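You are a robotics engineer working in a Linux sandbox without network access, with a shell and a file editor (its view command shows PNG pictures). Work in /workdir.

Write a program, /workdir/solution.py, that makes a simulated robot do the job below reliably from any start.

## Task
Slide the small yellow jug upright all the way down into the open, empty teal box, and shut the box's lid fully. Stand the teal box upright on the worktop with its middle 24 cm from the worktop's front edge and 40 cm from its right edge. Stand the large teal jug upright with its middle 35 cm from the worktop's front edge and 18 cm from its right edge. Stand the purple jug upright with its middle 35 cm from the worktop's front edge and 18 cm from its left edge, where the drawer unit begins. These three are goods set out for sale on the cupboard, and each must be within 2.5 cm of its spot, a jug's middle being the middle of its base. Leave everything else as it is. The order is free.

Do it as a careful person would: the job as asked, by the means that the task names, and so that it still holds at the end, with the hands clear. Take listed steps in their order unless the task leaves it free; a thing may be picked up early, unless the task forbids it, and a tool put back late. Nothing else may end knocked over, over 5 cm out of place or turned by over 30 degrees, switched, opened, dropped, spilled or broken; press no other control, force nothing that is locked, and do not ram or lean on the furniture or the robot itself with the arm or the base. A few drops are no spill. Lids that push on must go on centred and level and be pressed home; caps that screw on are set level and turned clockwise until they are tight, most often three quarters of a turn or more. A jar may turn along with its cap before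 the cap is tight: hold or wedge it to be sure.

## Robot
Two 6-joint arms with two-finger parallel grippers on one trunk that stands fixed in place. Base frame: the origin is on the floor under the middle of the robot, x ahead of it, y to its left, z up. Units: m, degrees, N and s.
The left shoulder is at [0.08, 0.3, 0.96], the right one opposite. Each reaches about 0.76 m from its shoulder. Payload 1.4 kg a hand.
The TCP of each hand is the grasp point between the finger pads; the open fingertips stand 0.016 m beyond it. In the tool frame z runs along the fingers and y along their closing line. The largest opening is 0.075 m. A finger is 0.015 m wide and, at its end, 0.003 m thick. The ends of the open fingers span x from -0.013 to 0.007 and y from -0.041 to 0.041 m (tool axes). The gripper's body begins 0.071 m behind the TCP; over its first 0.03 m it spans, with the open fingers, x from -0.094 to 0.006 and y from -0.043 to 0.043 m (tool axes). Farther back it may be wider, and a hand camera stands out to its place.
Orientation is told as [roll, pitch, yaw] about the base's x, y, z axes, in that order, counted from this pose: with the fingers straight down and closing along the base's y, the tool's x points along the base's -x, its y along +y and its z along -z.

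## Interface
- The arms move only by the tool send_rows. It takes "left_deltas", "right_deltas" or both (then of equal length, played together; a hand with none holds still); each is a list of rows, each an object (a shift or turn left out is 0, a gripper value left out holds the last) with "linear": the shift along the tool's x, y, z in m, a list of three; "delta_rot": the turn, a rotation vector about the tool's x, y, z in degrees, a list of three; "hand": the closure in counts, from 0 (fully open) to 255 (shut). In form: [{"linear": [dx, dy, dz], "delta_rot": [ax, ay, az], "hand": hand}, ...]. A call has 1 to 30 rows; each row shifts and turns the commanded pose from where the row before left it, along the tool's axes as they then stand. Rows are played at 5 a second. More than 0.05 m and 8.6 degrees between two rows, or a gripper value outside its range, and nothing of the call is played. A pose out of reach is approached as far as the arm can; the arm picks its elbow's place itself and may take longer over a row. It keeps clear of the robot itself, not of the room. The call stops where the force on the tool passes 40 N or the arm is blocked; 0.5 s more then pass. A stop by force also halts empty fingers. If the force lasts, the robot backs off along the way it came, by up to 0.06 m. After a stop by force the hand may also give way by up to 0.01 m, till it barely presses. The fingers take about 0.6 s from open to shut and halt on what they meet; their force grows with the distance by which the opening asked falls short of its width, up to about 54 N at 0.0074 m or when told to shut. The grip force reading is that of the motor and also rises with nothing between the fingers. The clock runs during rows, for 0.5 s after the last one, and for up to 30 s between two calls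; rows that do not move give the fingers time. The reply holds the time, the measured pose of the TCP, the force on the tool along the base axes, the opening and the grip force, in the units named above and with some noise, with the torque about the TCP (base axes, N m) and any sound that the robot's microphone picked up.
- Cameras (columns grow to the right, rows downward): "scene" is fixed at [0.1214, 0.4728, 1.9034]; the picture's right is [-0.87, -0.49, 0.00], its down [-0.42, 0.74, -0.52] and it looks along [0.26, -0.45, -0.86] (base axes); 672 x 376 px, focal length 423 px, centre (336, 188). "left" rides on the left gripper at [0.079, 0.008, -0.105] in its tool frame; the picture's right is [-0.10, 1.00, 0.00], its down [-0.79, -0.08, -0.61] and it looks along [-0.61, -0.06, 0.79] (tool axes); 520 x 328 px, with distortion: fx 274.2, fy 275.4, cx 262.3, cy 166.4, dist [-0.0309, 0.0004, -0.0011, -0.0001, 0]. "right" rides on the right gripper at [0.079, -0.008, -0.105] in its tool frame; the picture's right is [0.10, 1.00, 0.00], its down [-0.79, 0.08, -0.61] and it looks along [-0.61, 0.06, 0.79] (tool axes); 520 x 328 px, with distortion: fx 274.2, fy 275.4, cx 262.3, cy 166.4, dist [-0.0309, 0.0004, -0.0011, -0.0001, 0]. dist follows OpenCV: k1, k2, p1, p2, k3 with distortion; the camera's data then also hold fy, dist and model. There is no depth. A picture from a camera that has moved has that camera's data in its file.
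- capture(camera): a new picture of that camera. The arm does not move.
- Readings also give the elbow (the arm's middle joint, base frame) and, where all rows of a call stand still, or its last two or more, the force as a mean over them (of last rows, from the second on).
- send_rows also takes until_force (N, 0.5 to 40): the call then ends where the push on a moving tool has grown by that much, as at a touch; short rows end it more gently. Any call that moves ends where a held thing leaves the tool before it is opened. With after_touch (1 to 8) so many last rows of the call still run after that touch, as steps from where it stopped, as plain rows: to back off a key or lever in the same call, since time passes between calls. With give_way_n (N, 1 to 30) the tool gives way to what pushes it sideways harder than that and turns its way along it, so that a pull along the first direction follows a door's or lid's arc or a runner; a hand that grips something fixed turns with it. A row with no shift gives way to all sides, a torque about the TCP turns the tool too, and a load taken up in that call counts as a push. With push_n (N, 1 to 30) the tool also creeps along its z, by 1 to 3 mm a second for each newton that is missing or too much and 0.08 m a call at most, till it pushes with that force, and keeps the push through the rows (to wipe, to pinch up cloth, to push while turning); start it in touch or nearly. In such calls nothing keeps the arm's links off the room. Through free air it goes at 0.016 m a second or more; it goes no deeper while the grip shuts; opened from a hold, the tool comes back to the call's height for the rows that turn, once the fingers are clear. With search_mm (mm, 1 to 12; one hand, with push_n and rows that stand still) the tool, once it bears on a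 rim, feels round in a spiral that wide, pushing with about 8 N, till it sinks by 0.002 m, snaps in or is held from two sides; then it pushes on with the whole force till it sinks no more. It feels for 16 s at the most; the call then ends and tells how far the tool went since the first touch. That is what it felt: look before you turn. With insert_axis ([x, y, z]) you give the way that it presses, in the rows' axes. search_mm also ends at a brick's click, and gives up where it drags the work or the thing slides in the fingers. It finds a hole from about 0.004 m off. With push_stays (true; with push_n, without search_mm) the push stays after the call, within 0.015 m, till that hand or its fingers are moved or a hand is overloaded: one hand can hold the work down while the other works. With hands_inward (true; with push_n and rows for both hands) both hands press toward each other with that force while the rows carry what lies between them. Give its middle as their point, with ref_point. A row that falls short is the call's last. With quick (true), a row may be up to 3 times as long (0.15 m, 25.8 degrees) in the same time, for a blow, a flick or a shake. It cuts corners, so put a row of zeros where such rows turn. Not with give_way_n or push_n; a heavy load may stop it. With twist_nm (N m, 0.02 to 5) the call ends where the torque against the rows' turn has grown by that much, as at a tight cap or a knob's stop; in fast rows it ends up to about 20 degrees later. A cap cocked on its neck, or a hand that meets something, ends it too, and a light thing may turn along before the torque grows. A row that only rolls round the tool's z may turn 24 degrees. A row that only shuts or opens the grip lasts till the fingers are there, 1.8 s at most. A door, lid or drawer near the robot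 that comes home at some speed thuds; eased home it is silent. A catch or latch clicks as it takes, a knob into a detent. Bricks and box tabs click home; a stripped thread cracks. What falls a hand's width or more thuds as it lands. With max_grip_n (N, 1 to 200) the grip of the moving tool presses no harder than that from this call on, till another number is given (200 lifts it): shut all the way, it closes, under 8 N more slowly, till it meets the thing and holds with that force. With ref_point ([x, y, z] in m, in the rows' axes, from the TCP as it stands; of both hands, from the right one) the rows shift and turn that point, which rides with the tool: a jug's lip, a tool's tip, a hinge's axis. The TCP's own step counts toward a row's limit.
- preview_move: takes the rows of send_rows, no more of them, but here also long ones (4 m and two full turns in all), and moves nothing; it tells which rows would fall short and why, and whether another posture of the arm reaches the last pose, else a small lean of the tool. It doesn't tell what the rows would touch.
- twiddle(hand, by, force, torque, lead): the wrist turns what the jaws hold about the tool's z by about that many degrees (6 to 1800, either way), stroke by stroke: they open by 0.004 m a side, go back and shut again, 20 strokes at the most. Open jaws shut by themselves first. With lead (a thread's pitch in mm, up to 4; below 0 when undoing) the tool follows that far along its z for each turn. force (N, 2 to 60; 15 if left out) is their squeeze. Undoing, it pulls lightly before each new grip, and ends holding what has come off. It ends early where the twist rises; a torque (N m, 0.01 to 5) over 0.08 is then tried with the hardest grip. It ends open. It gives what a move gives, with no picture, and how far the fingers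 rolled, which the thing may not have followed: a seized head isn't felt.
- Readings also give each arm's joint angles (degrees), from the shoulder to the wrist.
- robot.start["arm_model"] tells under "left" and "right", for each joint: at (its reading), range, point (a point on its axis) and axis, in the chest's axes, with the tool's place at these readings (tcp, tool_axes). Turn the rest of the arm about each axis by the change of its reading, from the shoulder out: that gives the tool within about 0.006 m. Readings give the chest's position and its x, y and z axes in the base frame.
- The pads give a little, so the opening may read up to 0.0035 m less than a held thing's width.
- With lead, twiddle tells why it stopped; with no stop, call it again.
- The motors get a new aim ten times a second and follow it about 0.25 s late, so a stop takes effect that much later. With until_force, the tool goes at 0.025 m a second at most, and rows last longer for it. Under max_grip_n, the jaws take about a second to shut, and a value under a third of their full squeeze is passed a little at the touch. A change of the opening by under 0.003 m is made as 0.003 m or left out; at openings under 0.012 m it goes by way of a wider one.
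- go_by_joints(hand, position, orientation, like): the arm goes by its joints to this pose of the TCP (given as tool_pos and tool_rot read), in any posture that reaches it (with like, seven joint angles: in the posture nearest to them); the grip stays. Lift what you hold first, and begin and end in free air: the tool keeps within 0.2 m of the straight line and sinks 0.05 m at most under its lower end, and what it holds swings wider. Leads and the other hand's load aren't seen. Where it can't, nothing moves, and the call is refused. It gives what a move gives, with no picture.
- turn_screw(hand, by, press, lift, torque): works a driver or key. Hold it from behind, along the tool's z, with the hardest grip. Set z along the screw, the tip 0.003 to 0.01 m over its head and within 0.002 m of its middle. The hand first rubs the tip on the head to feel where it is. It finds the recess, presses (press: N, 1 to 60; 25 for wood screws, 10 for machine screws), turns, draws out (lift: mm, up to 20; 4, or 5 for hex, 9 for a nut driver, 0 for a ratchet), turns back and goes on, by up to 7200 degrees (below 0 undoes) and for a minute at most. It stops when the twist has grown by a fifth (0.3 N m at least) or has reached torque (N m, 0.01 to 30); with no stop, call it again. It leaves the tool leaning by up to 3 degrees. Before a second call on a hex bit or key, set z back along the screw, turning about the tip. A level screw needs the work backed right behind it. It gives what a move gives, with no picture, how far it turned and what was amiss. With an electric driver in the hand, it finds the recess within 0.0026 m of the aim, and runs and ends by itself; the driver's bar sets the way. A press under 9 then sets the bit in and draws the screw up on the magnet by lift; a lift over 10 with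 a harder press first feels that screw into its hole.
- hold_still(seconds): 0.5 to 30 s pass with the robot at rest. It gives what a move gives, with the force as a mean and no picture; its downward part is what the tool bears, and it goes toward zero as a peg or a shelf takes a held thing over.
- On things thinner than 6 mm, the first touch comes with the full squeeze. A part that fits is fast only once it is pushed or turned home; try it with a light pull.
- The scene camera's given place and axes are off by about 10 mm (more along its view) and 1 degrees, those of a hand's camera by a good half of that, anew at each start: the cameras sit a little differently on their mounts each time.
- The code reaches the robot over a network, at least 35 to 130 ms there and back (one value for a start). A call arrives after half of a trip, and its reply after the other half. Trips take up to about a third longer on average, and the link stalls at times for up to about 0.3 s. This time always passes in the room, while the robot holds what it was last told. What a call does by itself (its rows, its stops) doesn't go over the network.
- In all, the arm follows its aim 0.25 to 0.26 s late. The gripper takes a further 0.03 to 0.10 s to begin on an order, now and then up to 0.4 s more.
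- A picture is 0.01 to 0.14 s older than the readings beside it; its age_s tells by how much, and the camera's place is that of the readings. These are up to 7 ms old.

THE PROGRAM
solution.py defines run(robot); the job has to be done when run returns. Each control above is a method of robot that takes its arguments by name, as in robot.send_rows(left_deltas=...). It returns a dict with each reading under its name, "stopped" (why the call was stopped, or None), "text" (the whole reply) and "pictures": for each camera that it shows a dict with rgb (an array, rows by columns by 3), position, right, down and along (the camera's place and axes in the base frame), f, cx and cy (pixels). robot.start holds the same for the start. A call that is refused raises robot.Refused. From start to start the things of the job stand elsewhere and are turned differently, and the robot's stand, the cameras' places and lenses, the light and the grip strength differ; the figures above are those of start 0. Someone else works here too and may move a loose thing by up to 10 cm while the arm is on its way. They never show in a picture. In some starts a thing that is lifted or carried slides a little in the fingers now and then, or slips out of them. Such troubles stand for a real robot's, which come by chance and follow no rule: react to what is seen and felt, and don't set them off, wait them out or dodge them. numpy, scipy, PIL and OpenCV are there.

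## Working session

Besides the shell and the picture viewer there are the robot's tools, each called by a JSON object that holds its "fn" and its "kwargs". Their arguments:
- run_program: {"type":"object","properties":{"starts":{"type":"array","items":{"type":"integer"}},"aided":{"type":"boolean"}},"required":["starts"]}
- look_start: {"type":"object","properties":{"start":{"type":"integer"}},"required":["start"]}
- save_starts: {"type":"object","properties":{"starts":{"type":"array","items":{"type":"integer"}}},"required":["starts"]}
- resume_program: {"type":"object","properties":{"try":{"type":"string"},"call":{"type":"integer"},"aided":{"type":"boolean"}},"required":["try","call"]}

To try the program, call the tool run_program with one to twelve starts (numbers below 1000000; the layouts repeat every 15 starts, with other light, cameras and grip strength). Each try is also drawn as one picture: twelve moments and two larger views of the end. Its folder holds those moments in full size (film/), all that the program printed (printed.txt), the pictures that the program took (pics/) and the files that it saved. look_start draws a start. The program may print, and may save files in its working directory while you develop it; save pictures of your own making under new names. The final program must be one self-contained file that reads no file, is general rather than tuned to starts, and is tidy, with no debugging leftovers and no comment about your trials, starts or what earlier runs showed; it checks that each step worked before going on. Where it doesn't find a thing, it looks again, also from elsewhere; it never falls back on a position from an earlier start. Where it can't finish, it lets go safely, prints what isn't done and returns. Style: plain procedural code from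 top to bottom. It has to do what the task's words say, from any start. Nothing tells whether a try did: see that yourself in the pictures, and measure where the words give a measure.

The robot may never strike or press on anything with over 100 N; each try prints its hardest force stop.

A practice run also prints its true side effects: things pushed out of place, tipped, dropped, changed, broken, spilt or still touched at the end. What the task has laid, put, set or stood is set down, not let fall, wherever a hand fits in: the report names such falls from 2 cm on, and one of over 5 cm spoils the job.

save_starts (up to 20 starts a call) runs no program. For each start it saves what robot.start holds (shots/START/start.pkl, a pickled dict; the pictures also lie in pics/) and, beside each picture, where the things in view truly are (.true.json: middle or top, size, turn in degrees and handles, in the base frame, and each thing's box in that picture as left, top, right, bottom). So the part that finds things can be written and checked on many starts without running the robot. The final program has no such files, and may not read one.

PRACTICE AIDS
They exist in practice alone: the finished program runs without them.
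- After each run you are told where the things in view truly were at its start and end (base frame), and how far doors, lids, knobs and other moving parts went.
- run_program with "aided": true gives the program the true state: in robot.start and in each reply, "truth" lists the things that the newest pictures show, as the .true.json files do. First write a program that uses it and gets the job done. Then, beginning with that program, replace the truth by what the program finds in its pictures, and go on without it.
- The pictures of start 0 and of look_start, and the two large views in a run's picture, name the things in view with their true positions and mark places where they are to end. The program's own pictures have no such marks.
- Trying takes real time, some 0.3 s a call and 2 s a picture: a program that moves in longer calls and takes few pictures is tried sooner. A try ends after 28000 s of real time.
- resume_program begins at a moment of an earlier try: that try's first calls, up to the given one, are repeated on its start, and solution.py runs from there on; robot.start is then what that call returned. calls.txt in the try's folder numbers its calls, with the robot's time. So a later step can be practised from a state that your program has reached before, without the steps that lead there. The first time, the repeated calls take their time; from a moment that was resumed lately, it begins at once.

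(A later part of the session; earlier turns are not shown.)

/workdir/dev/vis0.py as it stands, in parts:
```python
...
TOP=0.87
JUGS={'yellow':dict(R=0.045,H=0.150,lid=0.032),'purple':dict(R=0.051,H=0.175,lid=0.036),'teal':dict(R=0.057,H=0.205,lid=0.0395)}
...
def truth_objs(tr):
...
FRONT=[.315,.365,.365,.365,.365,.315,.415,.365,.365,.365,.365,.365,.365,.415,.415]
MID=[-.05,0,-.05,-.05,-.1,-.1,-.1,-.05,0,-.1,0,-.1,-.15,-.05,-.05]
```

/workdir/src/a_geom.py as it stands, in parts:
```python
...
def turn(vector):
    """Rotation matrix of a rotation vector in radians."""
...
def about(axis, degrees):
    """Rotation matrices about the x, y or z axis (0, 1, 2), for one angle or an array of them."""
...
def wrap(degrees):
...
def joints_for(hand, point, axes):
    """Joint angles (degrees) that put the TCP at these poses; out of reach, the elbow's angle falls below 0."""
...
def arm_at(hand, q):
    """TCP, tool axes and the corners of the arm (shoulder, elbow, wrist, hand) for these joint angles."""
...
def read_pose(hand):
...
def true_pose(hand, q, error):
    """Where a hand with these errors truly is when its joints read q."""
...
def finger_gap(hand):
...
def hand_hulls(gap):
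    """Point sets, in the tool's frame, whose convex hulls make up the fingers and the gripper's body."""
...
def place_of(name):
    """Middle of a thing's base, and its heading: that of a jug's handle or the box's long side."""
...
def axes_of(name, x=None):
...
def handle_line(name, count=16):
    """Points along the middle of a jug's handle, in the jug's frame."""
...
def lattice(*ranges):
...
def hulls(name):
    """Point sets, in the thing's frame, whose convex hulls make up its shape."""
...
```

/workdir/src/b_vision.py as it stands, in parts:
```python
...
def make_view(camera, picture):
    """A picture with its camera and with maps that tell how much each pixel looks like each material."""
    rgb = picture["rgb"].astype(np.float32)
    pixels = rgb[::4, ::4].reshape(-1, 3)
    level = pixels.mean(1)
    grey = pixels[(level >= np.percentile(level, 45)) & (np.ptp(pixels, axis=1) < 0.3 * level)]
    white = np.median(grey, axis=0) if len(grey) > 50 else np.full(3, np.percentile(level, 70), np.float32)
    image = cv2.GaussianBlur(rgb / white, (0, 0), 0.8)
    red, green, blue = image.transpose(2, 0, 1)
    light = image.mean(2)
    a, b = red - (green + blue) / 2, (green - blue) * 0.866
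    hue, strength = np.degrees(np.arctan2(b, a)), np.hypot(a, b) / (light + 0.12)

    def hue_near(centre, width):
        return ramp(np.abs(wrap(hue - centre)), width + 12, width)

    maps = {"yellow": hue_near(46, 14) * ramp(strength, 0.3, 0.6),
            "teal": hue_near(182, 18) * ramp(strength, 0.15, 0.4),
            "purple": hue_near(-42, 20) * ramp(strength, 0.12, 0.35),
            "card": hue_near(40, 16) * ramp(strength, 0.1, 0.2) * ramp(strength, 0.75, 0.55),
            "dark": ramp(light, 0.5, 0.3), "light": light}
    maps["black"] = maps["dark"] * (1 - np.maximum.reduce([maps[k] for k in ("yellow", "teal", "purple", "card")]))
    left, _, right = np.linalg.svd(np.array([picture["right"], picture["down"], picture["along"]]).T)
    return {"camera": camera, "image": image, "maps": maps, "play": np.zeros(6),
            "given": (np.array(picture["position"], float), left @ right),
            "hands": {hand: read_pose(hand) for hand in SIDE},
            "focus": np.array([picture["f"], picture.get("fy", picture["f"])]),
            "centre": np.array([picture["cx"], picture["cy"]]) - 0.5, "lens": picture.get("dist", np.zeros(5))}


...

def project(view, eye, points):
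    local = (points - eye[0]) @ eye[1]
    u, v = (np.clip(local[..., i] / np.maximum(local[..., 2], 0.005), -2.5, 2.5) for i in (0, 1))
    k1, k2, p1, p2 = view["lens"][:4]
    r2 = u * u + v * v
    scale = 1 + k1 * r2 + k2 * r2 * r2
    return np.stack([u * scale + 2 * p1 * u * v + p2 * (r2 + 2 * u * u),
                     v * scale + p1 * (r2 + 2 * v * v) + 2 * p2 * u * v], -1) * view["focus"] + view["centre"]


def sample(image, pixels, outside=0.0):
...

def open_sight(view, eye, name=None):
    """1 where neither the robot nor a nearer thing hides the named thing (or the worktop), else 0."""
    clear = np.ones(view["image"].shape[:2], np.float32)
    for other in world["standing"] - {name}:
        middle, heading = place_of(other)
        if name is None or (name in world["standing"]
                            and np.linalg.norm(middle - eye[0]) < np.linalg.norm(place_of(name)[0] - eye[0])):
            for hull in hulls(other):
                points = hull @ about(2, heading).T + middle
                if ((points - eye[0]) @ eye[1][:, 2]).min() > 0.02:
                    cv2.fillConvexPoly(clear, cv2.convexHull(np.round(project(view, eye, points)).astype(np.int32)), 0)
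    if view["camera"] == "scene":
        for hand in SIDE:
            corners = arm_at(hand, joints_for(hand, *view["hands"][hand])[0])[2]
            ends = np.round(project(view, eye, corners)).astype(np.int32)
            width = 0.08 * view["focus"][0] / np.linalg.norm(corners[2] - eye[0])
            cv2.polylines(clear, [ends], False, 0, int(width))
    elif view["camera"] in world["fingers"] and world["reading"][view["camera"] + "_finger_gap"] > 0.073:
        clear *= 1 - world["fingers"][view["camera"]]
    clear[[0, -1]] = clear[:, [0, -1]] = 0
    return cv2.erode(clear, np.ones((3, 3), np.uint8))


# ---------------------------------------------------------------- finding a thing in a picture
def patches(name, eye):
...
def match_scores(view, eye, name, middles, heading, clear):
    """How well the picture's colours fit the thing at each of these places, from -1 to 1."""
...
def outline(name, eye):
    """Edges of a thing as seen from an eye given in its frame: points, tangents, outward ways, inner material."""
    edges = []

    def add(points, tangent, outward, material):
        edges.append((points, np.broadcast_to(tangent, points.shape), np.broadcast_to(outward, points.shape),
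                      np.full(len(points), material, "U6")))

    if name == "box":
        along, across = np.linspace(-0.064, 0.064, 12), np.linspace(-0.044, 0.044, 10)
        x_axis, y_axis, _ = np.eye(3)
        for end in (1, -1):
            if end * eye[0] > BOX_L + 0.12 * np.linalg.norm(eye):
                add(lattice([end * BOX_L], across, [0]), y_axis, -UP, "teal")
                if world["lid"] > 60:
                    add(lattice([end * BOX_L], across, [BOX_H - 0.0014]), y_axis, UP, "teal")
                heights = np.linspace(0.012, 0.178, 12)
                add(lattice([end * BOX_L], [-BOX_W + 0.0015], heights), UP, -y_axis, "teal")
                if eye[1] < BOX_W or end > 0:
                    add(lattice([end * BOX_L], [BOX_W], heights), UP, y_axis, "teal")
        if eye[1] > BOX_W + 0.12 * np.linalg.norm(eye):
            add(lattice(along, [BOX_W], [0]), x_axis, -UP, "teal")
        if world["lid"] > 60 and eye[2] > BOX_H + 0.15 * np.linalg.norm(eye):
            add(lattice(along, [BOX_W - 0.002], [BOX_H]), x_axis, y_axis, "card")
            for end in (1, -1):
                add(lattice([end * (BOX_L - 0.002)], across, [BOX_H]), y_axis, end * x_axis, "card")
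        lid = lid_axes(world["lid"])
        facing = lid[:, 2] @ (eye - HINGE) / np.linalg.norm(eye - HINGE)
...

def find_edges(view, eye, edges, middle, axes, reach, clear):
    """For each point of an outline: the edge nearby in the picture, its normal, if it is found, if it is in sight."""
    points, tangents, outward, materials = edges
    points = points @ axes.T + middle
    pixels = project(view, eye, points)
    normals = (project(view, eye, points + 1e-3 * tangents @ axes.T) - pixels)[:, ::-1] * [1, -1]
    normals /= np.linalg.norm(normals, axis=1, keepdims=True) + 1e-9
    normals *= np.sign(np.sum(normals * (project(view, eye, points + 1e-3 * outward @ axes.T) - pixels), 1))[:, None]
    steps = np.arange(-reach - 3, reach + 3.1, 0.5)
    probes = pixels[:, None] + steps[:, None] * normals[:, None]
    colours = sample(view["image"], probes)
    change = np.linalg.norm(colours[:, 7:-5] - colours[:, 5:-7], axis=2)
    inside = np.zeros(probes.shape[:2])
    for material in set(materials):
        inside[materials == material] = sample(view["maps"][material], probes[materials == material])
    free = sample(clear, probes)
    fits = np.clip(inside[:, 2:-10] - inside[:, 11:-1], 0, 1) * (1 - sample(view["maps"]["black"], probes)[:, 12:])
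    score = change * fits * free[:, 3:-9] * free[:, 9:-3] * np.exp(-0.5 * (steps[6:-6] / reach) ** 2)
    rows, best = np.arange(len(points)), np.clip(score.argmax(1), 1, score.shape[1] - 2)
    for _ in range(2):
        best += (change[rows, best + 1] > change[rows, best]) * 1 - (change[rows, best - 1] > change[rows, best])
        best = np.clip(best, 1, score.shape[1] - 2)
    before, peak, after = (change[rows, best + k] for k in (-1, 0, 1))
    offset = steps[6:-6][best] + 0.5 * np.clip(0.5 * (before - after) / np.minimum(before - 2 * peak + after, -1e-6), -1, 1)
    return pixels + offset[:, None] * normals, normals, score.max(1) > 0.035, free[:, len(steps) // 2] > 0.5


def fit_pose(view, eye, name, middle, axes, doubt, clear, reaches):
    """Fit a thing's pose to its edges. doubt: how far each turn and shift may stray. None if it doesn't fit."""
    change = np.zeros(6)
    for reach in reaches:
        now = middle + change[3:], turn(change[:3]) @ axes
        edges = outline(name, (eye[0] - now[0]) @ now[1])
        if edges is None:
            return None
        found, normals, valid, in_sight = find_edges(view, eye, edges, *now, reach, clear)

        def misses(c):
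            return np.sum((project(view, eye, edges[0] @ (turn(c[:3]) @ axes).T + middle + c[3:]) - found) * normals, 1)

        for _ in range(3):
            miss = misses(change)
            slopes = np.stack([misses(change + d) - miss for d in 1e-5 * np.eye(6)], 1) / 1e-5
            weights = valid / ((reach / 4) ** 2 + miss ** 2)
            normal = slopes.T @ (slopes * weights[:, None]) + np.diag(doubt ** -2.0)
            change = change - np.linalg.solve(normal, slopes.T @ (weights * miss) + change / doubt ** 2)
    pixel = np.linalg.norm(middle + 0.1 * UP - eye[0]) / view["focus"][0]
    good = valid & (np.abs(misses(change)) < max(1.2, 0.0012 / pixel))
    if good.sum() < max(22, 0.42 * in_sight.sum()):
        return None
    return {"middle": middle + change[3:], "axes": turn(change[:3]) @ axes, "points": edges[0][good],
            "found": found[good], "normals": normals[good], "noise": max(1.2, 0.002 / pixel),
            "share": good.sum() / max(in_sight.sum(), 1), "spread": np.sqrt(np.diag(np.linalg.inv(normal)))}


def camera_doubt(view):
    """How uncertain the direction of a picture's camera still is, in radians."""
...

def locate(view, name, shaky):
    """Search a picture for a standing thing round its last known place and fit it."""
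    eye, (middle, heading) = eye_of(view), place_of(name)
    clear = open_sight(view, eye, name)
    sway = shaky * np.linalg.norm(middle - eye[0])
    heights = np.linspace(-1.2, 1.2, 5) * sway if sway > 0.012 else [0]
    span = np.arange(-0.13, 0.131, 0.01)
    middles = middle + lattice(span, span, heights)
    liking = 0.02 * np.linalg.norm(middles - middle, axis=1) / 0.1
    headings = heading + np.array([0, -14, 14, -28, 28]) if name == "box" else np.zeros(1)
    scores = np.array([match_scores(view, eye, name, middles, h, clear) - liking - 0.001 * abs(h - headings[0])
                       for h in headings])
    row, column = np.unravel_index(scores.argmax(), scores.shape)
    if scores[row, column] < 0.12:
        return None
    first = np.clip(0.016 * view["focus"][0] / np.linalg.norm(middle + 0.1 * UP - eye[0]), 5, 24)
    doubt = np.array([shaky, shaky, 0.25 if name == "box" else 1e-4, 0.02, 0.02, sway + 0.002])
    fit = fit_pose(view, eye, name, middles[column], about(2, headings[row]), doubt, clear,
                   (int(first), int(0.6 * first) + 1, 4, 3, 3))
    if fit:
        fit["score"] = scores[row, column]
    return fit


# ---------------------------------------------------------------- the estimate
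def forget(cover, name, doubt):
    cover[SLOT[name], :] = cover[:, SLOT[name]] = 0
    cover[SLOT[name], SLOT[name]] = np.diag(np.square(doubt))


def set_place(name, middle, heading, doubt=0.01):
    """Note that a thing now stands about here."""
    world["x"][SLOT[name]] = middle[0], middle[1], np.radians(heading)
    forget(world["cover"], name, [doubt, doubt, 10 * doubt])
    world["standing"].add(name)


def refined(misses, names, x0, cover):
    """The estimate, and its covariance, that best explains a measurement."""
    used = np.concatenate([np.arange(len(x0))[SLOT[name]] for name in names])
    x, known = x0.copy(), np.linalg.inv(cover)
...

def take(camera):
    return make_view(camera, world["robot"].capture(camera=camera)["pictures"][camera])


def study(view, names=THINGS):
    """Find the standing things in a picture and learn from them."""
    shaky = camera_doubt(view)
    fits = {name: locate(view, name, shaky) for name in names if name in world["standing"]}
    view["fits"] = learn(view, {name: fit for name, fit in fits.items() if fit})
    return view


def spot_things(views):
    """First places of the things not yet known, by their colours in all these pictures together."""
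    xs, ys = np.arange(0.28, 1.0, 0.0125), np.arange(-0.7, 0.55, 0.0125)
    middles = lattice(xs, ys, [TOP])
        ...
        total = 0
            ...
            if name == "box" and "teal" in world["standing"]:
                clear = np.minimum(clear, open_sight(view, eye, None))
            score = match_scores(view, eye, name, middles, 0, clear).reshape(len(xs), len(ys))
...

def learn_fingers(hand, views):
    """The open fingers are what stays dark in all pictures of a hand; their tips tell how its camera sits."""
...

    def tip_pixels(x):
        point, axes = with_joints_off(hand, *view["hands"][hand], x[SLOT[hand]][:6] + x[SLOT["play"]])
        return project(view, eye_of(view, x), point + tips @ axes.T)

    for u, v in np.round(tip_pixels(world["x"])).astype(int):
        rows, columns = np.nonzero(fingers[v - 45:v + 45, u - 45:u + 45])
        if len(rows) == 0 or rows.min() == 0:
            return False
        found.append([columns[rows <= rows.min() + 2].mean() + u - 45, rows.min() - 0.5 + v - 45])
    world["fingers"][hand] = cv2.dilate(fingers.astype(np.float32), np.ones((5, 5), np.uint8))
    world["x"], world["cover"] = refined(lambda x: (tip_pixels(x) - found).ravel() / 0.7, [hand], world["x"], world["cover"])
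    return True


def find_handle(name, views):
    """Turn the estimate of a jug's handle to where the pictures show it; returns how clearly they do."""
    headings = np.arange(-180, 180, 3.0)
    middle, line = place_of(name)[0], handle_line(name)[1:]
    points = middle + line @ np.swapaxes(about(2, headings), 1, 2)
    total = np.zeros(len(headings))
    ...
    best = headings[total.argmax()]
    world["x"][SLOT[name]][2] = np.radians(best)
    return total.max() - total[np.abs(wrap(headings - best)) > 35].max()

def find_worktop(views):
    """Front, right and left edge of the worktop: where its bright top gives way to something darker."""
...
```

```bash
cd /workdir; python3 - <<'E'
s=open('src/b_vision.py').read()
def sub(a,b,new):
    global s
    i=s.index(a);j=s.index(b,i) if b else len(s)
    s=s[:i]+new+s[j:]
sub('    left, _, right = np.linalg.svd','def project','''    maps["top"] = 5 * light
    left, _, right = np.linalg.svd(np.array([picture["right"], picture["down"], picture["along"]]).T)
    place, axes = np.array(picture["position"], float), left @ right
    if camera != "scene":
        point, tool = read_pose(camera)
        place, axes = (place - point) @ tool, tool.T @ axes
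    return {"camera": camera, "image": image, "maps": maps, "play": np.zeros(6), "mount": (place, axes), "fits": {},
            "joints": {hand: joints_for(hand, *read_pose(hand)) for hand in SIDE},
            "gaps": {hand: finger_gap(hand) for hand in SIDE},
            "focus": np.array([picture["f"], picture.get("fy", picture["f"])]),
            "centre": np.array([picture["cx"], picture["cy"]]) - 0.5, "lens": picture.get("dist", np.zeros(5))}


def hand_in(view, hand, x=None):
    """True pose of a hand when a picture was taken."""
    play = view["play"] if x is None else x[SLOT["play"]]
    q = view["joints"][hand] + np.degrees(play) * (hand == view["camera"])
    return true_pose(hand, q, (world["x"] if x is None else x)[SLOT[hand]])


def eye_of(view, x=None):
    """True place and axes of a picture's camera."""
    error = (world["x"] if x is None else x)[SLOT[view["camera"]]]
    place, axes = view["mount"]
    if view["camera"] == "scene":
        return place + error[3:], turn(error[:3]) @ axes
    point, tool = hand_in(view, view["camera"], x)
    return point + tool @ (place + error[9:12]), tool @ turn(error[6:9]) @ axes


''')
sub('def open_sight','# ---------------------------------------------------------------- finding a thing','''def open_sight(view, eye, name="top"):
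    """1 where neither the robot nor a nearer thing hides the named thing, else 0."""
    shapes = []
    for other in world["known"] - {name, "top"}:
        middle = place_of(other)[0]
        if name == "top" or (name in world["known"] and {name, other} != world["packed"] and
                             np.linalg.norm((middle - eye[0])[:2]) < np.linalg.norm((place_of(name)[0] - eye[0])[:2])):
            shapes += [hull @ axes_of(other).T + middle for hull in hulls(other)]
    for hand in SIDE:
        point, axes = hand_in(view, hand)
        shapes += [hull @ axes.T + point for hull in hand_hulls(view["gaps"][hand])]
        if hand != view["camera"]:
            corners = np.vstack([arm_at(hand, view["joints"][hand])[2], point + axes @ [-0.044, 0, -0.11]])
            ball = 0.045 * np.vstack([np.eye(3), -np.eye(3)])
            shapes += [np.vstack([a + ball, b + ball]) for a, b in zip(corners, corners[1:])]
            shapes.append(lattice([0, 0.095], [-0.015, 0.015], [-0.12, -0.09]) @ axes.T + point)
    clear = np.ones(view["image"].shape[:2], np.float32)
    for points in shapes:
        if ((points - eye[0]) @ eye[1][:, 2]).min() > 0.015:
            cv2.fillConvexPoly(clear, cv2.convexHull(np.round(project(view, eye, points)).astype(np.int32)), 0)
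    clear[[0, -1]] = clear[:, [0, -1]] = 0
    return cv2.erode(clear, np.ones((3, 3), np.uint8))


''')
s=s.replace('''    if name == "box":
        along, across = np.linspace(-0.064, 0.064, 12), np.linspace(-0.044, 0.044, 10)
        x_axis, y_axis, _ = np.eye(3)
''','''    x_axis, y_axis, _ = np.eye(3)
    if name == "top":
        along, across = np.arange(0.03, WIDTH - 0.02, 0.02), np.arange(0.02, DEPTH - 0.02, 0.02)
        add(lattice([-0.007], along, [0]), 10 * y_axis, -x_axis, "top")
        add(lattice([DEPTH], along[::2], [0]), 20 * y_axis, x_axis, "top")
        add(lattice(across, [0.002], [0]), 10 * x_axis, -y_axis, "top")
        add(lattice(across, [WIDTH], [0]), 10 * x_axis, y_axis, "top")
    elif name == "box":
        along, across = np.linspace(-0.064, 0.064, 12), np.linspace(-0.044, 0.044, 10)
''')
s=s.replace('''    """Edges of a thing as seen from an eye given in its frame: points, tangents, outward ways, inner material."""''',
'''    """Edges of a thing as seen from an eye given in its frame: points, tangents (mm), outward ways, inner material."""''')
sub('def find_edges','    rows, best','''def find_edges(view, eye, edges, middle, axes, reach, clear):
    """For each point of an outline: the edge nearby in the picture, its normal, if it is found, if it is in sight."""
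    points, tangents, outward, materials = edges
    points = points @ axes.T + middle
    pixels = project(view, eye, points)
    along = project(view, eye, points + 1e-3 * tangents @ axes.T) - pixels
    normals = along[:, ::-1] * [1, -1] / (np.linalg.norm(along, axis=1, keepdims=True) + 1e-9)
    normals *= np.sign(np.sum(normals * (project(view, eye, points + 1e-3 * outward @ axes.T) - pixels), 1))[:, None]
    steps = np.arange(-reach - 3, reach + 3.1, 0.5)
    probes = pixels[:, None] + steps[:, None] * normals[:, None] + np.linspace(-1, 1, 7)[:, None, None, None] * along[:, None]
    colours = sample(view["image"], probes).mean(0)
    change = np.linalg.norm(colours[:, 7:-5] - colours[:, 5:-7], axis=2)
    inside = np.zeros(colours.shape[:2])
    for material in set(materials):
        inside[materials == material] = sample(view["maps"][material], probes[:, materials == material]).mean(0)
    free = sample(clear, probes).min(0) * ((points - eye[0]) @ eye[1][:, 2] > 0.03)[:, None]
    hidden = sample(view["maps"]["black"], probes[3])[:, 12:] * (materials != "top")[:, None]
    fits = np.clip(inside[:, 2:-10] - inside[:, 11:-1], 0, 1) * (1 - hidden)
    score = change * fits * free[:, 3:-9] * free[:, 9:-3] * np.exp(-0.5 * (steps[6:-6] / reach) ** 2)
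''')
s=s.replace('''    pixel = np.linalg.norm(middle + 0.1 * UP - eye[0]) / view["focus"][0]
    good = valid & (np.abs(misses(change)) < max(1.2, 0.0012 / pixel))
    if good.sum() < max(22, 0.42 * in_sight.sum()):
        return None
''','''    pixel = np.linalg.norm(middle + 0.1 * UP - eye[0]) / view["focus"][0]
    good = valid & (np.abs(misses(change)) < max(1.2, 0.0012 / pixel))
    if good.sum() < (10 if name == "top" else max(22, 0.42 * in_sight.sum())):
        return None
''')
s=s.replace('''"noise": max(1.2, 0.002 / pixel),
            "share": good.sum() / max(in_sight.sum(), 1), "spread": np.sqrt(np.diag(np.linalg.inv(normal)))}''','''"noise": 4.0 if name == "top" else max(1.2, 0.002 / pixel),
            "strong": good.sum() >= max(40, 0.6 * in_sight.sum()), "share": good.sum() / max(in_sight.sum(), 1)}''')
sub('def locate','def take','''def locate(view, name, shaky):
    """Fit a thing in a picture: where it is thought to be, and, if it stands, wherever its colours show nearby."""
    eye, (middle, heading) = eye_of(view), place_of(name)
    clear = open_sight(view, eye, name)
    if name == "top":
        first = int(np.clip(2 * shaky * view["focus"][0], 4, 12))
        return fit_pose(view, eye, name, middle, axes_of(name), np.array([0.003] * 3 + [0.006, 0.006, 0.003]), clear,
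                        (first, 4, 3))
    away = np.linalg.norm(middle + 0.1 * UP - eye[0])
    first = int(np.clip(0.014 * view["focus"][0] / away, 5, 24))
    lean = 0.1 if name in world["held"] else shaky
    doubt = np.array([lean, lean, 0.25 if name == "box" else 1e-4, 0.02, 0.02, shaky * away + 0.002 + 0.05 * lean])
    guesses = [(middle, axes_of(name) @ about(2, 0 if name == "box" else -heading))]
    if name not in world["held"]:
        span = np.arange(-0.13, 0.131, 0.01)
        middles = middle + lattice(span, span, np.linspace(-1.2, 1.2, 5) * shaky * away if shaky * away > 0.012 else [0])
        turns = np.array([0, -14, 14, -28, 28] if name == "box" else [0])
        scores = np.array([match_scores(view, eye, name, middles, (heading + t) * (name == "box"), clear)
                           - 0.2 * np.linalg.norm(middles - middle, axis=1) - 0.001 * abs(t) for t in turns])
        row, column = np.unravel_index(scores.argmax(), scores.shape)
        if scores[row, column] < 0.1:
            return None
        guesses.append((middles[column], about(2, (heading + turns[row]) * (name == "box"))))
    fits = [fit_pose(view, eye, name, *guess, doubt, clear, (first, int(0.6 * first) + 1, 4, 3, 3)) for guess in guesses]
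    return max((fit for fit in fits if fit), key=lambda fit: len(fit["points"]) * fit["share"], default=None)


# ---------------------------------------------------------------- the estimate
def loosened(cover, name, doubt):
    """The covariance with all that is known of one thing forgotten."""
    cover = cover.copy()
    cover[SLOT[name], :] = cover[:, SLOT[name]] = 0
    cover[SLOT[name], SLOT[name]] = np.diag(np.square(doubt))
    return cover


def set_place(name, middle, heading, doubt=0.01):
    """Note that a thing now stands about here."""
    world["x"][SLOT[name]] = middle[0], middle[1], TOP, 0, 0, np.radians(heading)
    world["cover"] = loosened(world["cover"], name, np.minimum(DOUBTS[name], [doubt] * 5 + [10 * doubt]))
    world["known"].add(name)


def linearised(misses, names, x):
    miss = misses(x)
    slopes = np.zeros((len(miss), len(x)))
    for i in np.concatenate([np.arange(len(x))[SLOT[name]] for name in names]):
        slopes[:, i] = (misses(x + 1e-5 * np.eye(len(x))[i]) - miss) / 1e-5
    return miss - slopes @ x, slopes


def explained(model, x0, cover):
    """The estimate that best explains a linearised measurement, its covariance, and how badly it does."""
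    miss, slopes = model
    known = np.linalg.inv(cover)
    normal = slopes.T @ slopes + known
    x = x0 - np.linalg.solve(normal, slopes.T @ (miss + slopes @ x0))
    return x, np.linalg.inv(normal), np.sum((miss + slopes @ x) ** 2) + (x - x0) @ known @ (x - x0)


def learn(view, fits):
    """Improve the estimate by the things fitted in a picture. Returns those that agree with the rest."""
    def edge_misses(x, eye, name):
        fit, state = fits[name], x[SLOT[name]]
        axes = turn([*state[3:5], 0]) if name in JUGS else axes_of(name, x)
        pixels = project(view, eye, fit["points"] @ axes.T + state[:3])
        return np.sum((pixels - fit["found"]) * fit["normals"], 1) / fit["noise"]

    def misses(x):
        eye = eye_of(view, x)
        return np.concatenate([edge_misses(x, eye, name) for name in fits])

    x0, cover = world["x"].copy(), loosened(world["cover"], "play", PLAY)
    x0[SLOT["play"]] = 0
    for name in THINGS:
        cover[SLOT[name], SLOT[name]] += np.diag([0.0004, 0.0004, 0, 0, 0, 0.004]) ** 2
    while fits:
        names, loose, x = [view["camera"], "play", *fits], cover, x0
        movable = [name for name in fits if name != "top" and name not in world["held"]]
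        for name in movable:
            loose = loosened(loose, name, ANYWHERE)
        for _ in range(3):
            model = linearised(misses, names, x)
            x = explained(model, x0, loose)[0]
        errors = {name: np.sqrt(np.mean(edge_misses(x, eye_of(view, x), name) ** 2)) for name in fits}
        worst = max(errors, key=errors.get)
        if errors[worst] > 1.0 or (x - x0) @ np.linalg.solve(loose, x - x0) > 60:
            del fits[worst]
            continue
        x, spread, cost = explained(model, x0, cover)
        gains = {name: cost - explained(model, x0, loosened(cover, name, ANYWHERE))[2] for name in movable}
        moved = max(gains, key=gains.get, default=None)
        if moved and gains[moved] > 25:
            if fits[moved]["strong"]:
                cover = loosened(cover, moved, ANYWHERE)
            else:
                del fits[moved]
            continue
        world["x"], world["cover"], _ = explained(linearised(misses, names, x), x0, cover)
        view["play"] = world["x"][SLOT["play"]].copy()
        break
    return fits


''')
sub('def study','def spot_things','''def study(view, names=THINGS + ("top",)):
    """Find things in a picture and learn from them."""
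    shaky = camera_doubt(view)
    fits = {name: locate(view, name, shaky) for name in names if name in world["known"]}
    view["fits"] = learn(view, {name: fit for name, fit in fits.items() if fit})
    return view


''')
s=s.replace('world["standing"]','world["known"]').replace('open_sight(view, eye, None)','open_sight(view, eye)')
s=s.replace('for other in world["known"]:\n            total[','for other in world["known"] - {"top"}:\n            total[')
sub('    def tip_pixels','def find_handle','''    def tip_pixels(x):
        point, axes = hand_in(view, hand, x)
        return project(view, eye_of(view, x), point + tips @ axes.T)

    for u, v in np.round(tip_pixels(world["x"])).astype(int):
        rows, columns = np.nonzero(fingers[v - 45:v + 45, u - 45:u + 45])
        if len(rows) == 0 or rows.min() == 0:
            return False
        found.append([columns[rows <= rows.min() + 2].mean() + u - 45, rows.min() - 0.5 + v - 45])
    x = world["x"]
    for _ in range(3):
        x, cover, cost = explained(linearised(lambda x: (tip_pixels(x) - found).ravel() / 0.7, [hand], x),
                                   world["x"], world["cover"])
    if cost < 30:
        world["x"], world["cover"] = x, cover
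    return cost < 30


''')
s=s.replace('world["x"][SLOT[name]][2] = np.radians(best)','world["x"][SLOT[name]][5] = np.radians(best)')
sub('def find_worktop',None,'''def spot_worktop(views):
    """First place of the worktop: round the things, where its bright top gives way to something darker."""
    xs, ys = np.arange(0.15, 1.15, 0.002), np.arange(-0.8, 0.7, 0.002)
    points = lattice(xs, ys, [TOP]).reshape(len(xs), len(ys), 3)
    places = np.array([place_of(name)[0] for name in world["known"] - {"top"}])
    maps = []
    for view in views:
        eye = eye_of(view)
        pixels = project(view, eye, points)
        usable = open_sight(view, eye) * (1 - np.maximum.reduce([view["maps"][name] for name in JUGS]))
        maps.append((np.log(sample(view["maps"]["light"], pixels) + 0.15),
                     (sample(usable, pixels) > 0.9) & ((points - eye[0]) @ eye[1][:, 2] > 0.03)))

    def near_edge(axis, values, size, band):
        """Where, along an axis, the brightness rises and then, one size on, falls."""
        total, count = 0, 0
        for light, usable in maps:
            light, usable = (m[:, band] if axis == 0 else m[band].T for m in (light, usable))
            both = np.roll(usable, 3, 0) & np.roll(usable, -3, 0)
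            rise = sum(np.roll(light, -k, 0) - np.roll(light, k, 0) for k in (1, 2, 3)) / 3
            total, count = total + np.sum(np.clip(rise, -0.3, 0.3) * both, 1), count + both.sum(1)
        rise = cv2.GaussianBlur((total / (count + 30))[None], (0, 0), 1.5)[0]
        possible = (values < places[:, axis].min() - 0.02) & (values + size > places[:, axis].max() + 0.02)
        return values[np.argmax(np.where(possible, rise - np.interp(values + size, values, rise), -9))]

    front = near_edge(0, xs, DEPTH + 0.007, (ys > places[:, 1].min()) & (ys < places[:, 1].max())) + 0.007
    right = near_edge(1, ys, WIDTH - 0.002, (xs > front + 0.02) & (xs < front + DEPTH - 0.02)) - 0.002
    set_place("top", (front, right), 0, 0.012)


def begin(robot):
    start = robot.start
    chest = np.array(start["chest position"])
    world.update(robot=robot, reading=start, x=np.zeros(ENDS[-1]), known=set(), held={}, packed=set(), lid=LID_OPEN,
                 cover=np.diag(np.concatenate(list(DOUBTS.values())) ** 2),
                 shoulder={hand: chest + start["arm_model"][hand]["point"][0] * np.array([1, 1, 0]) for hand in SIDE})
''')
open('src/b_vision.py','w').write(s)
E
cat > dev/off.py <<'E'
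import pickle,json,time,sys,os,glob
import numpy as np, cv2
np.set_printoptions(precision=4,suppress=True,linewidth=200)
D=os.path.dirname(os.path.abspath(__file__))+'/../'
for f in sorted(glob.glob(D+'src/[a-y]_*.py')): exec(compile(open(f).read(),f,'exec'))
from vis0 import truth_objs,FRONT,MID
class Fake: pass
def start(s):
    r=Fake();r.start=pickle.load(open(D+f'shots/{s if s<55 else s%15}/start.pkl','rb'));begin(r)
    o=truth_objs(json.load(open(D+f'shots/{s%15}/pics/000_scene.true.json'))['things']);o['top']=(np.array([FRONT[s%15],MID[s%15]-.4,.87]),0)
    return o
def errs(objs):
    return ' '.join(f"{n[:2]}:{((place_of(n)[0]-objs[n][0])[:2]*1000).round(1)}"+(f"{wrap(place_of(n)[1]-objs[n][1]):.1f}" if n in('box','top') else '') for n in THINGS+('top',) if n in world['known'] and n in objs)
def drawv(view,s=2,mask=None):
    im=(np.clip(view['image'][:,:,::-1]*0.62,0,1)**0.8*255)
    eye=eye_of(view)
    if mask: im[...,0]+=50*(1-open_sight(view,eye,mask))
    im=cv2.resize(np.clip(im,0,255).astype(np.uint8),None,fx=s,fy=s,interpolation=cv2.INTER_CUBIC)
    for n in world['known']:
        m=place_of(n)[0];A=axes_of(n);e=outline(n,(eye[0]-m)@A)
        if e is None: continue
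        P=e[0] if n not in JUGS else np.vstack([e[0],handle_line(n)])
        for p in project(view,eye,P@A.T+m): cv2.circle(im,tuple(np.round((p+0.5)*s-0.5).astype(int).tolist()),1,(0,0,255),-1)
    for n,f in view.get('fits',{}).items():
        for p in f['found']: cv2.circle(im,tuple(np.round((p+0.5)*s-0.5).astype(int).tolist()),1,(0,255,0),-1)
    return im if view['camera']=='scene' else im[::-1,::-1].copy()
def mont(ims,cols,out=D+'z.png'):
    H=max(i.shape[0] for i in ims);W=max(i.shape[1] for i in ims)
    ims=[cv2.copyMakeBorder(i,0,H-i.shape[0],0,W-i.shape[1],0) for i in ims]
    while len(ims)%cols: ims.append(np.zeros_like(ims[0]))
    cv2.imwrite(out,np.vstack([np.hstack(ims[i:i+cols]) for i in range(0,len(ims),cols)]))
E
cat > dev/t7.py <<'E'
from off import *
ims=[]
for run in ('004_start2','004_start10'):
    s=int(run.split('start')[1]);objs=start(s)
    log=pickle.load(open(f'../runs/{run}/log.pkl','rb'))
    def V(i):
        tag,cam,r,last=log[i];world['reading']=last;return make_view(cam,r['pictures'][cam])
    t=time.time()
    L=[V(0),V(1)];Rr=[V(2),V(3)];sc=V(4)
    print(learn_fingers('left',L),learn_fingers('right',Rr),world['x'][SLOT['left']][9:12]*1000,world['x'][SLOT['right']][9:12]*1000)
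    spot_things([sc,L[1],Rr[1]]);print(errs(objs),time.time()-t)
    vs=[]
    for i in [4,1,3,20,6,19,5,7,21,8,9,22,23,10,24,12,26,27,13,36]:
        t=time.time();v=study(V(i));vs.append(v)
        print(i,v['camera'],{k[:2]:(len(f['points']),round(f['share'].item(),2)) for k,f in v['fits'].items()},errs(objs),round(time.time()-t,2))
        if len(vs)==5: spot_worktop(vs);print('top',errs(objs));ims+=[drawv(study(w,['top']),1,'top') for w in vs];print('top',errs(objs))
        if len(vs) in (3,7,20):
            print('   handles',[(n,round(find_handle(n,vs),2),wrap(place_of(n)[1]-objs[n][1]).round()) for n in JUGS])
    for h in SIDE: e=world['x'][SLOT[h]];print(np.degrees(e[:9]).round(1),(e[9:15]*1000).round(1),np.degrees(e[15:17]).round(1),(e[17:]*1000).round(1))
mont(ims,3)
E
cd dev; python3 t7.py
```

```text
True False [-0.2387  3.4159 -7.4975] [0. 0. 0.]
te:[14.5 -1. ] pu:[31.  1.] ye:[36.3 -1.7] bo:[16.  9.]0.0 0.8418529033660889
4 scene {'te': (80, 0.85), 'pu': (67, 0.71), 'ye': (76, 0.81), 'bo': (78, 0.91)} te:[20.2 -9.9] pu:[10.6 -0.9] ye:[19.3 -7. ] bo:[13.1 -1.9]1.9 0.46
1 left {'pu': (71, 0.76), 'bo': (33, 0.75)} te:[13.1 -3.1] pu:[3.6 3.9] ye:[12.1 -0.9] bo:[6.  3.8]1.6 0.43
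3 right {'te': (57, 0.8), 'ye': (70, 0.89), 'bo': (71, 0.76)} te:[9.5 3.9] pu:[2.3 7.3] ye:[8.  5.7] bo:[4.2 7.2]1.3 0.39
   handles [('yellow', np.float64(2.05), np.float64(3.0)), ('purple', np.float64(1.62), np.float64(0.0)), ('teal', np.float64(1.29), np.float64(0.0))]
20 left {'te': (43, 0.81), 'pu': (41, 0.87), 'bo': (43, 0.93)} te:[7.6 2.6] pu:[0.5 7.4] ye:[6.3 4.6] bo:[2.8 6.6]1.2 0.4
6 right {'te': (43, 0.9), 'pu': (33, 0.94), 'ye': (78, 0.83)} te:[9.2 1.4] pu:[1.  7.1] ye:[7.5 3.6] bo:[3.8 6.1]1.4 0.36
top te:[9.2 1.4] pu:[1.  7.1] ye:[7.5 3.6] bo:[3.8 6.1]1.4 to:[4. 6.]0.0
top te:[ 4.2 -0.2] pu:[1.9 4.7] ye:[4.3 1.5] bo:[2.8 3.3]0.9 to:[2.2 4. ]0.0
19 left {'pu': (56, 0.67), 'ye': (38, 0.93), 'bo': (53, 0.88)} te:[ 3.2 -0.1] pu:[1.3 4.8] ye:[3.  1.5] bo:[2.1 4.1]1.2 to:[1.1 4. ]0.0 0.27
5 right {'te': (53, 0.82), 'ye': (69, 0.84), 'bo': (46, 0.7), 'to': (13, 1.0)} te:[3.2 1.2] pu:[1.3 4.7] ye:[2.6 2.2] bo:[2.1 3.7]0.7 to:[1.  4.2]0.0 0.26
   handles [('yellow', np.float64(4.63), np.float64(0.0)), ('purple', np.float64(4.42), np.float64(0.0)), ('teal', np.float64(2.47), np.float64(0.0))]
7 right {'te': (39, 0.8), 'ye': (58, 0.92), 'bo': (31, 1.0)} te:[3.4 1.5] pu:[1.7 4.7] ye:[2.8 2.4] bo:[2.5 3.5]0.5 to:[1.2 4.2]0.0 0.22
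21 left {'pu': (80, 0.85), 'bo': (35, 1.0), 'to': (14, 0.93)} te:[-0.1  2.7] pu:[-2.8  5. ] ye:[-1.   3.8] bo:[-2.1  4.9]0.7 to:[-3.   4.8]0.1 0.2
8 right {'te': (31, 0.89), 'ye': (70, 0.81), 'to': (30, 1.0)} te:[-0.8  1.7] pu:[-2.4  4.3] ye:[-0.6  3.1] bo:[-1.9  4.2]0.6 to:[-2.9  4. ]0.0 0.3
9 right {'pu': (82, 0.87), 'ye': (45, 0.66), 'bo': (57, 0.97)} te:[-0.1  0.9] pu:[-2.8  3.5] ye:[0.  2.4] bo:[-1.   2.5]0.1 to:[-2.3  3. ]0.1 0.22
22 left {'pu': (55, 0.69), 'bo': (22, 0.92), 'to': (17, 0.89)} te:[-0.7  0.6] pu:[-2.6  3. ] ye:[-0.3  2. ] bo:[-0.9  2.2]-0.0 to:[-2.7  2.4]0.1 0.22
23 left {'te': (67, 0.91), 'ye': (56, 0.92), 'bo': (31, 0.86), 'to': (19, 1.06)} te:[-1.   0.4] pu:[-2.9  3.5] ye:[-0.5  2.1] bo:[-1.5  3.3]0.4 to:[-2.9  2.7]0.1 0.27
10 right {'pu': (38, 0.97), 'ye': (68, 0.88), 'bo': (49, 0.78), 'to': (33, 1.0)} te:[-0.9  0.4] pu:[-3.   3.8] ye:[-0.3  2.1] bo:[-1.3  3.2]0.1 to:[-2.7  2.9]0.1 0.26
24 left {'pu': (43, 0.65), 'ye': (81, 0.86), 'bo': (61, 0.91), 'to': (24, 1.0)} te:[-1.4  0.3] pu:[-3.4  3.4] ye:[-1.1  1.7] bo:[-1.5  3.8]0.6 to:[-3.2  2.7]0.1 0.28
12 right {'pu': (85, 0.9), 'bo': (43, 0.93), 'to': (23, 1.0)} te:[-0.6  0.3] pu:[-3.4  3.6] ye:[-0.4  1.7] bo:[-0.8  3.5]0.7 to:[-2.3  2.8]0.1 0.21
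26 left {'te': (51, 0.96), 'ye': (83, 0.88), 'to': (28, 0.97)} te:[-1.3 -0.6] pu:[-3.4  3.2] ye:[-0.1  1.2] bo:[-0.9  3. ]0.8 to:[-2.4  2.4]0.1 0.25
27 left {'te': (75, 0.8), 'ye': (62, 0.9), 'bo': (42, 0.62), 'to': (32, 0.94)} te:[-1.4 -1.3] pu:[-3.9  2.9] ye:[-0.5  1. ] bo:[-1.5  2.6]1.1 to:[-2.7  2.2]0.1 0.27
13 right {'pu': (77, 0.82), 'ye': (40, 0.75), 'bo': (76, 0.78), 'to': (23, 0.96)} te:[-1.3 -1.1] pu:[-3.6  2.8] ye:[-0.5  1.5] bo:[-1.6  2.3]0.9 to:[-2.6  2.1]0.1 0.27
36 scene {'te': (46, 0.65), 'pu': (70, 0.74), 'ye': (74, 0.79), 'bo': (76, 0.88), 'to': (78, 1.03)} te:[-0.8 -0.6] pu:[-2.8  3.5] ye:[-0.3  1.2] bo:[-1.9  2.3]1.0 to:[-2.3  2.3]0.1 0.48
   handles [('yellow', np.float64(14.0), np.float64(3.0)), ('purple', np.float64(10.0), np.float64(0.0)), ('teal', np.float64(5.54), np.float64(0.0))]
[ 0.1 -0.1  0.5  4.  -0.3  3.  -0.  -0.4 -0.4] [ 0.5  3.1 -7.4 12.3 -1.  -2.5] [ 0.1 -0.4] [ 1.8  0.1 -0.1]
[ 0.2  0.8 -0.2 -1.5 -0.5 -1.3  0.  -0.1  0.2] [ 0.9 -9.1 -3.6 -8.9  0.2  4.3] [-0.3 -0.9] [ 0.1 -1.5 -0.6]
True False [-13.084   -3.5259  14.4952] [0. 0. 0.]
te:[  8.  -18.5] pu:[ -4.5 -32. ] ye:[4.7 5. ] 0.5827960968017578
4 scene {'te': (70, 0.74), 'pu': (73, 0.78)} te:[ -5.1 -13. ] pu:[-13.9  -9.4] ye:[4.7 5. ] 0.17
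1 left {'pu': (78, 0.83)} te:[  9.2 -13.3] pu:[ 6.6 -9. ] ye:[4.7 5. ] 0.19
3 right {'ye': (51, 0.8)} te:[  9.2 -13.3] pu:[ 6.6 -9. ] ye:[4.9 3.9] 0.18
   handles [('yellow', np.float64(2.28), np.float64(-1.0)), ('purple', np.float64(2.16), np.float64(0.0)), ('teal', np.float64(1.4), np.float64(-9.0))]
20 left {'te': (30, 1.0), 'pu': (45, 0.78)} te:[  5.1 -10. ] pu:[ 2. -5.] ye:[4.9 3.9] 0.17
6 right {'te': (36, 0.84), 'pu': (62, 0.84), 'ye': (78, 0.83)} te:[ 1.1 -9.9] pu:[-2.4  2.1] ye:[ 2.6 -8.5] 0.21
top te:[ 1.1 -9.9] pu:[-2.4  2.1] ye:[ 2.6 -8.5] to:[  0. -12.]0.0
top te:[-1.9 -8.6] pu:[-3.8 -1.6] ye:[ 0.2 -7.7] to:[-2.8 -9.1]0.0
19 left {'pu': (58, 0.82), 'ye': (38, 0.9), 'to': (18, 0.78)} te:[-2.6 -8.4] pu:[-4.4 -1.3] ye:[-0.9 -7.5] to:[-3.4 -9.2]0.0 0.17
5 right {'te': (72, 0.87), 'ye': (80, 0.85), 'to': (19, 0.79)} te:[-2.6 -8.2] pu:[-5.  -1.3] ye:[-1.9 -7.5] to:[-3.9 -9. ]0.0 0.17
   handles [('yellow', np.float64(3.47), np.float64(-1.0)), ('purple', np.float64(4.49), np.float64(3.0)), ('teal', np.float64(4.74), np.float64(0.0))]
7 right {'te': (78, 0.83), 'ye': (40, 0.7), 'to': (16, 0.7)} te:[-6.1 -8.4] pu:[-7.7 -1.5] ye:[-4.9 -7.7] to:[-6.7 -8.9]-0.0 0.16
21 left {'pu': (69, 0.78), 'to': (16, 0.7)} te:[-4.2 -7.9] pu:[-4.2 -2.1] ye:[-2.9 -7.2] to:[-4.7 -7.9]-0.0 0.11
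8 right {'te': (67, 0.84), 'ye': (54, 0.76), 'to': (20, 0.95)} te:[-4.3 -7.9] pu:[-4.7 -2.2] ye:[-3.2 -7.6] to:[-5.5 -7.9]-0.0 0.17
9 right {'pu': (56, 0.77), 'ye': (59, 0.72), 'to': (17, 0.57)} te:[-3.9 -6.6] pu:[-4.3 -1.8] ye:[-2.3 -6.4] to:[-5.1 -6.8]-0.0 0.2
22 left {'pu': (60, 0.82), 'to': (30, 0.97)} te:[-2.7 -6.7] pu:[-2.6 -1.5] ye:[-1.  -6.4] to:[-3.9 -7.1]-0.0 0.13
23 left {'te': (86, 0.91), 'ye': (61, 0.85)} te:[-2.7 -6.7] pu:[-2.4 -2. ] ye:[-1.1 -6.8] to:[-3.9 -7.3]-0.0 0.14
10 right {'te': (49, 0.83), 'ye': (72, 0.85), 'to': (28, 0.78)} te:[-2.9 -6.9] pu:[-2.4 -2.3] ye:[-1.4 -7.3] to:[-4.  -7.3]-0.0 0.16
24 left {'te': (35, 1.0), 'pu': (25, 0.93), 'ye': (79, 0.84), 'to': (23, 0.79)} te:[-3.  -7.1] pu:[-2.1 -4.1] ye:[-1.9 -6.6] to:[-3.9 -7.7]-0.0 0.21
12 right {'pu': (48, 0.87), 'to': (33, 0.73)} te:[-3.  -6.7] pu:[-2.2 -3.6] ye:[-2.  -6.2] to:[-3.8 -7.4]-0.0 0.11
26 left {'te': (68, 0.72), 'ye': (83, 0.88), 'to': (26, 0.9)} te:[-3.4 -7.4] pu:[-2.7 -4. ] ye:[-2.9 -7.2] to:[-4.3 -7.7]-0.0 0.16
27 left {'te': (76, 0.86), 'ye': (75, 0.84), 'to': (28, 0.82)} te:[-3.7 -7.6] pu:[-2.9 -4. ] ye:[-2.9 -7.4] to:[-4.5 -7.8]-0.0 0.16
13 right {'te': (26, 0.9), 'pu': (67, 0.71), 'ye': (60, 0.79), 'to': (29, 0.67)} te:[-3.8 -7.3] pu:[-2.9 -3.6] ye:[-3.  -7.5] to:[-4.7 -7.7]-0.0 0.2
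36 scene {'te': (71, 0.76), 'pu': (70, 0.74), 'to': (94, 0.9)} te:[-4.5 -7.1] pu:[-3.8 -3.8] ye:[-3.4 -7.4] to:[-4.7 -8.1]-0.0 0.23
   handles [('yellow', np.float64(11.34), np.float64(-1.0)), ('purple', np.float64(8.56), np.float64(0.0)), ('teal', np.float64(10.47), np.float64(0.0))]
[ 0.1  0.4  0.6  0.9  1.7 -3.3  0.6 -0.1 -0.9] [-12.7  -3.5  13.6  -5.3   1.3   4.7] [ 0.2 -0.8] [ 6.1 -2.9 -6. ]
[ 0.2  0.4  0.2  3.   1.6  0.5 -0.1  0.2 -0.1] [ 2.4  2.4 -1.4  6.8 -4.2  1.8] [ 0.2 -0.6] [ 0.4  0.4 -0.2]
```

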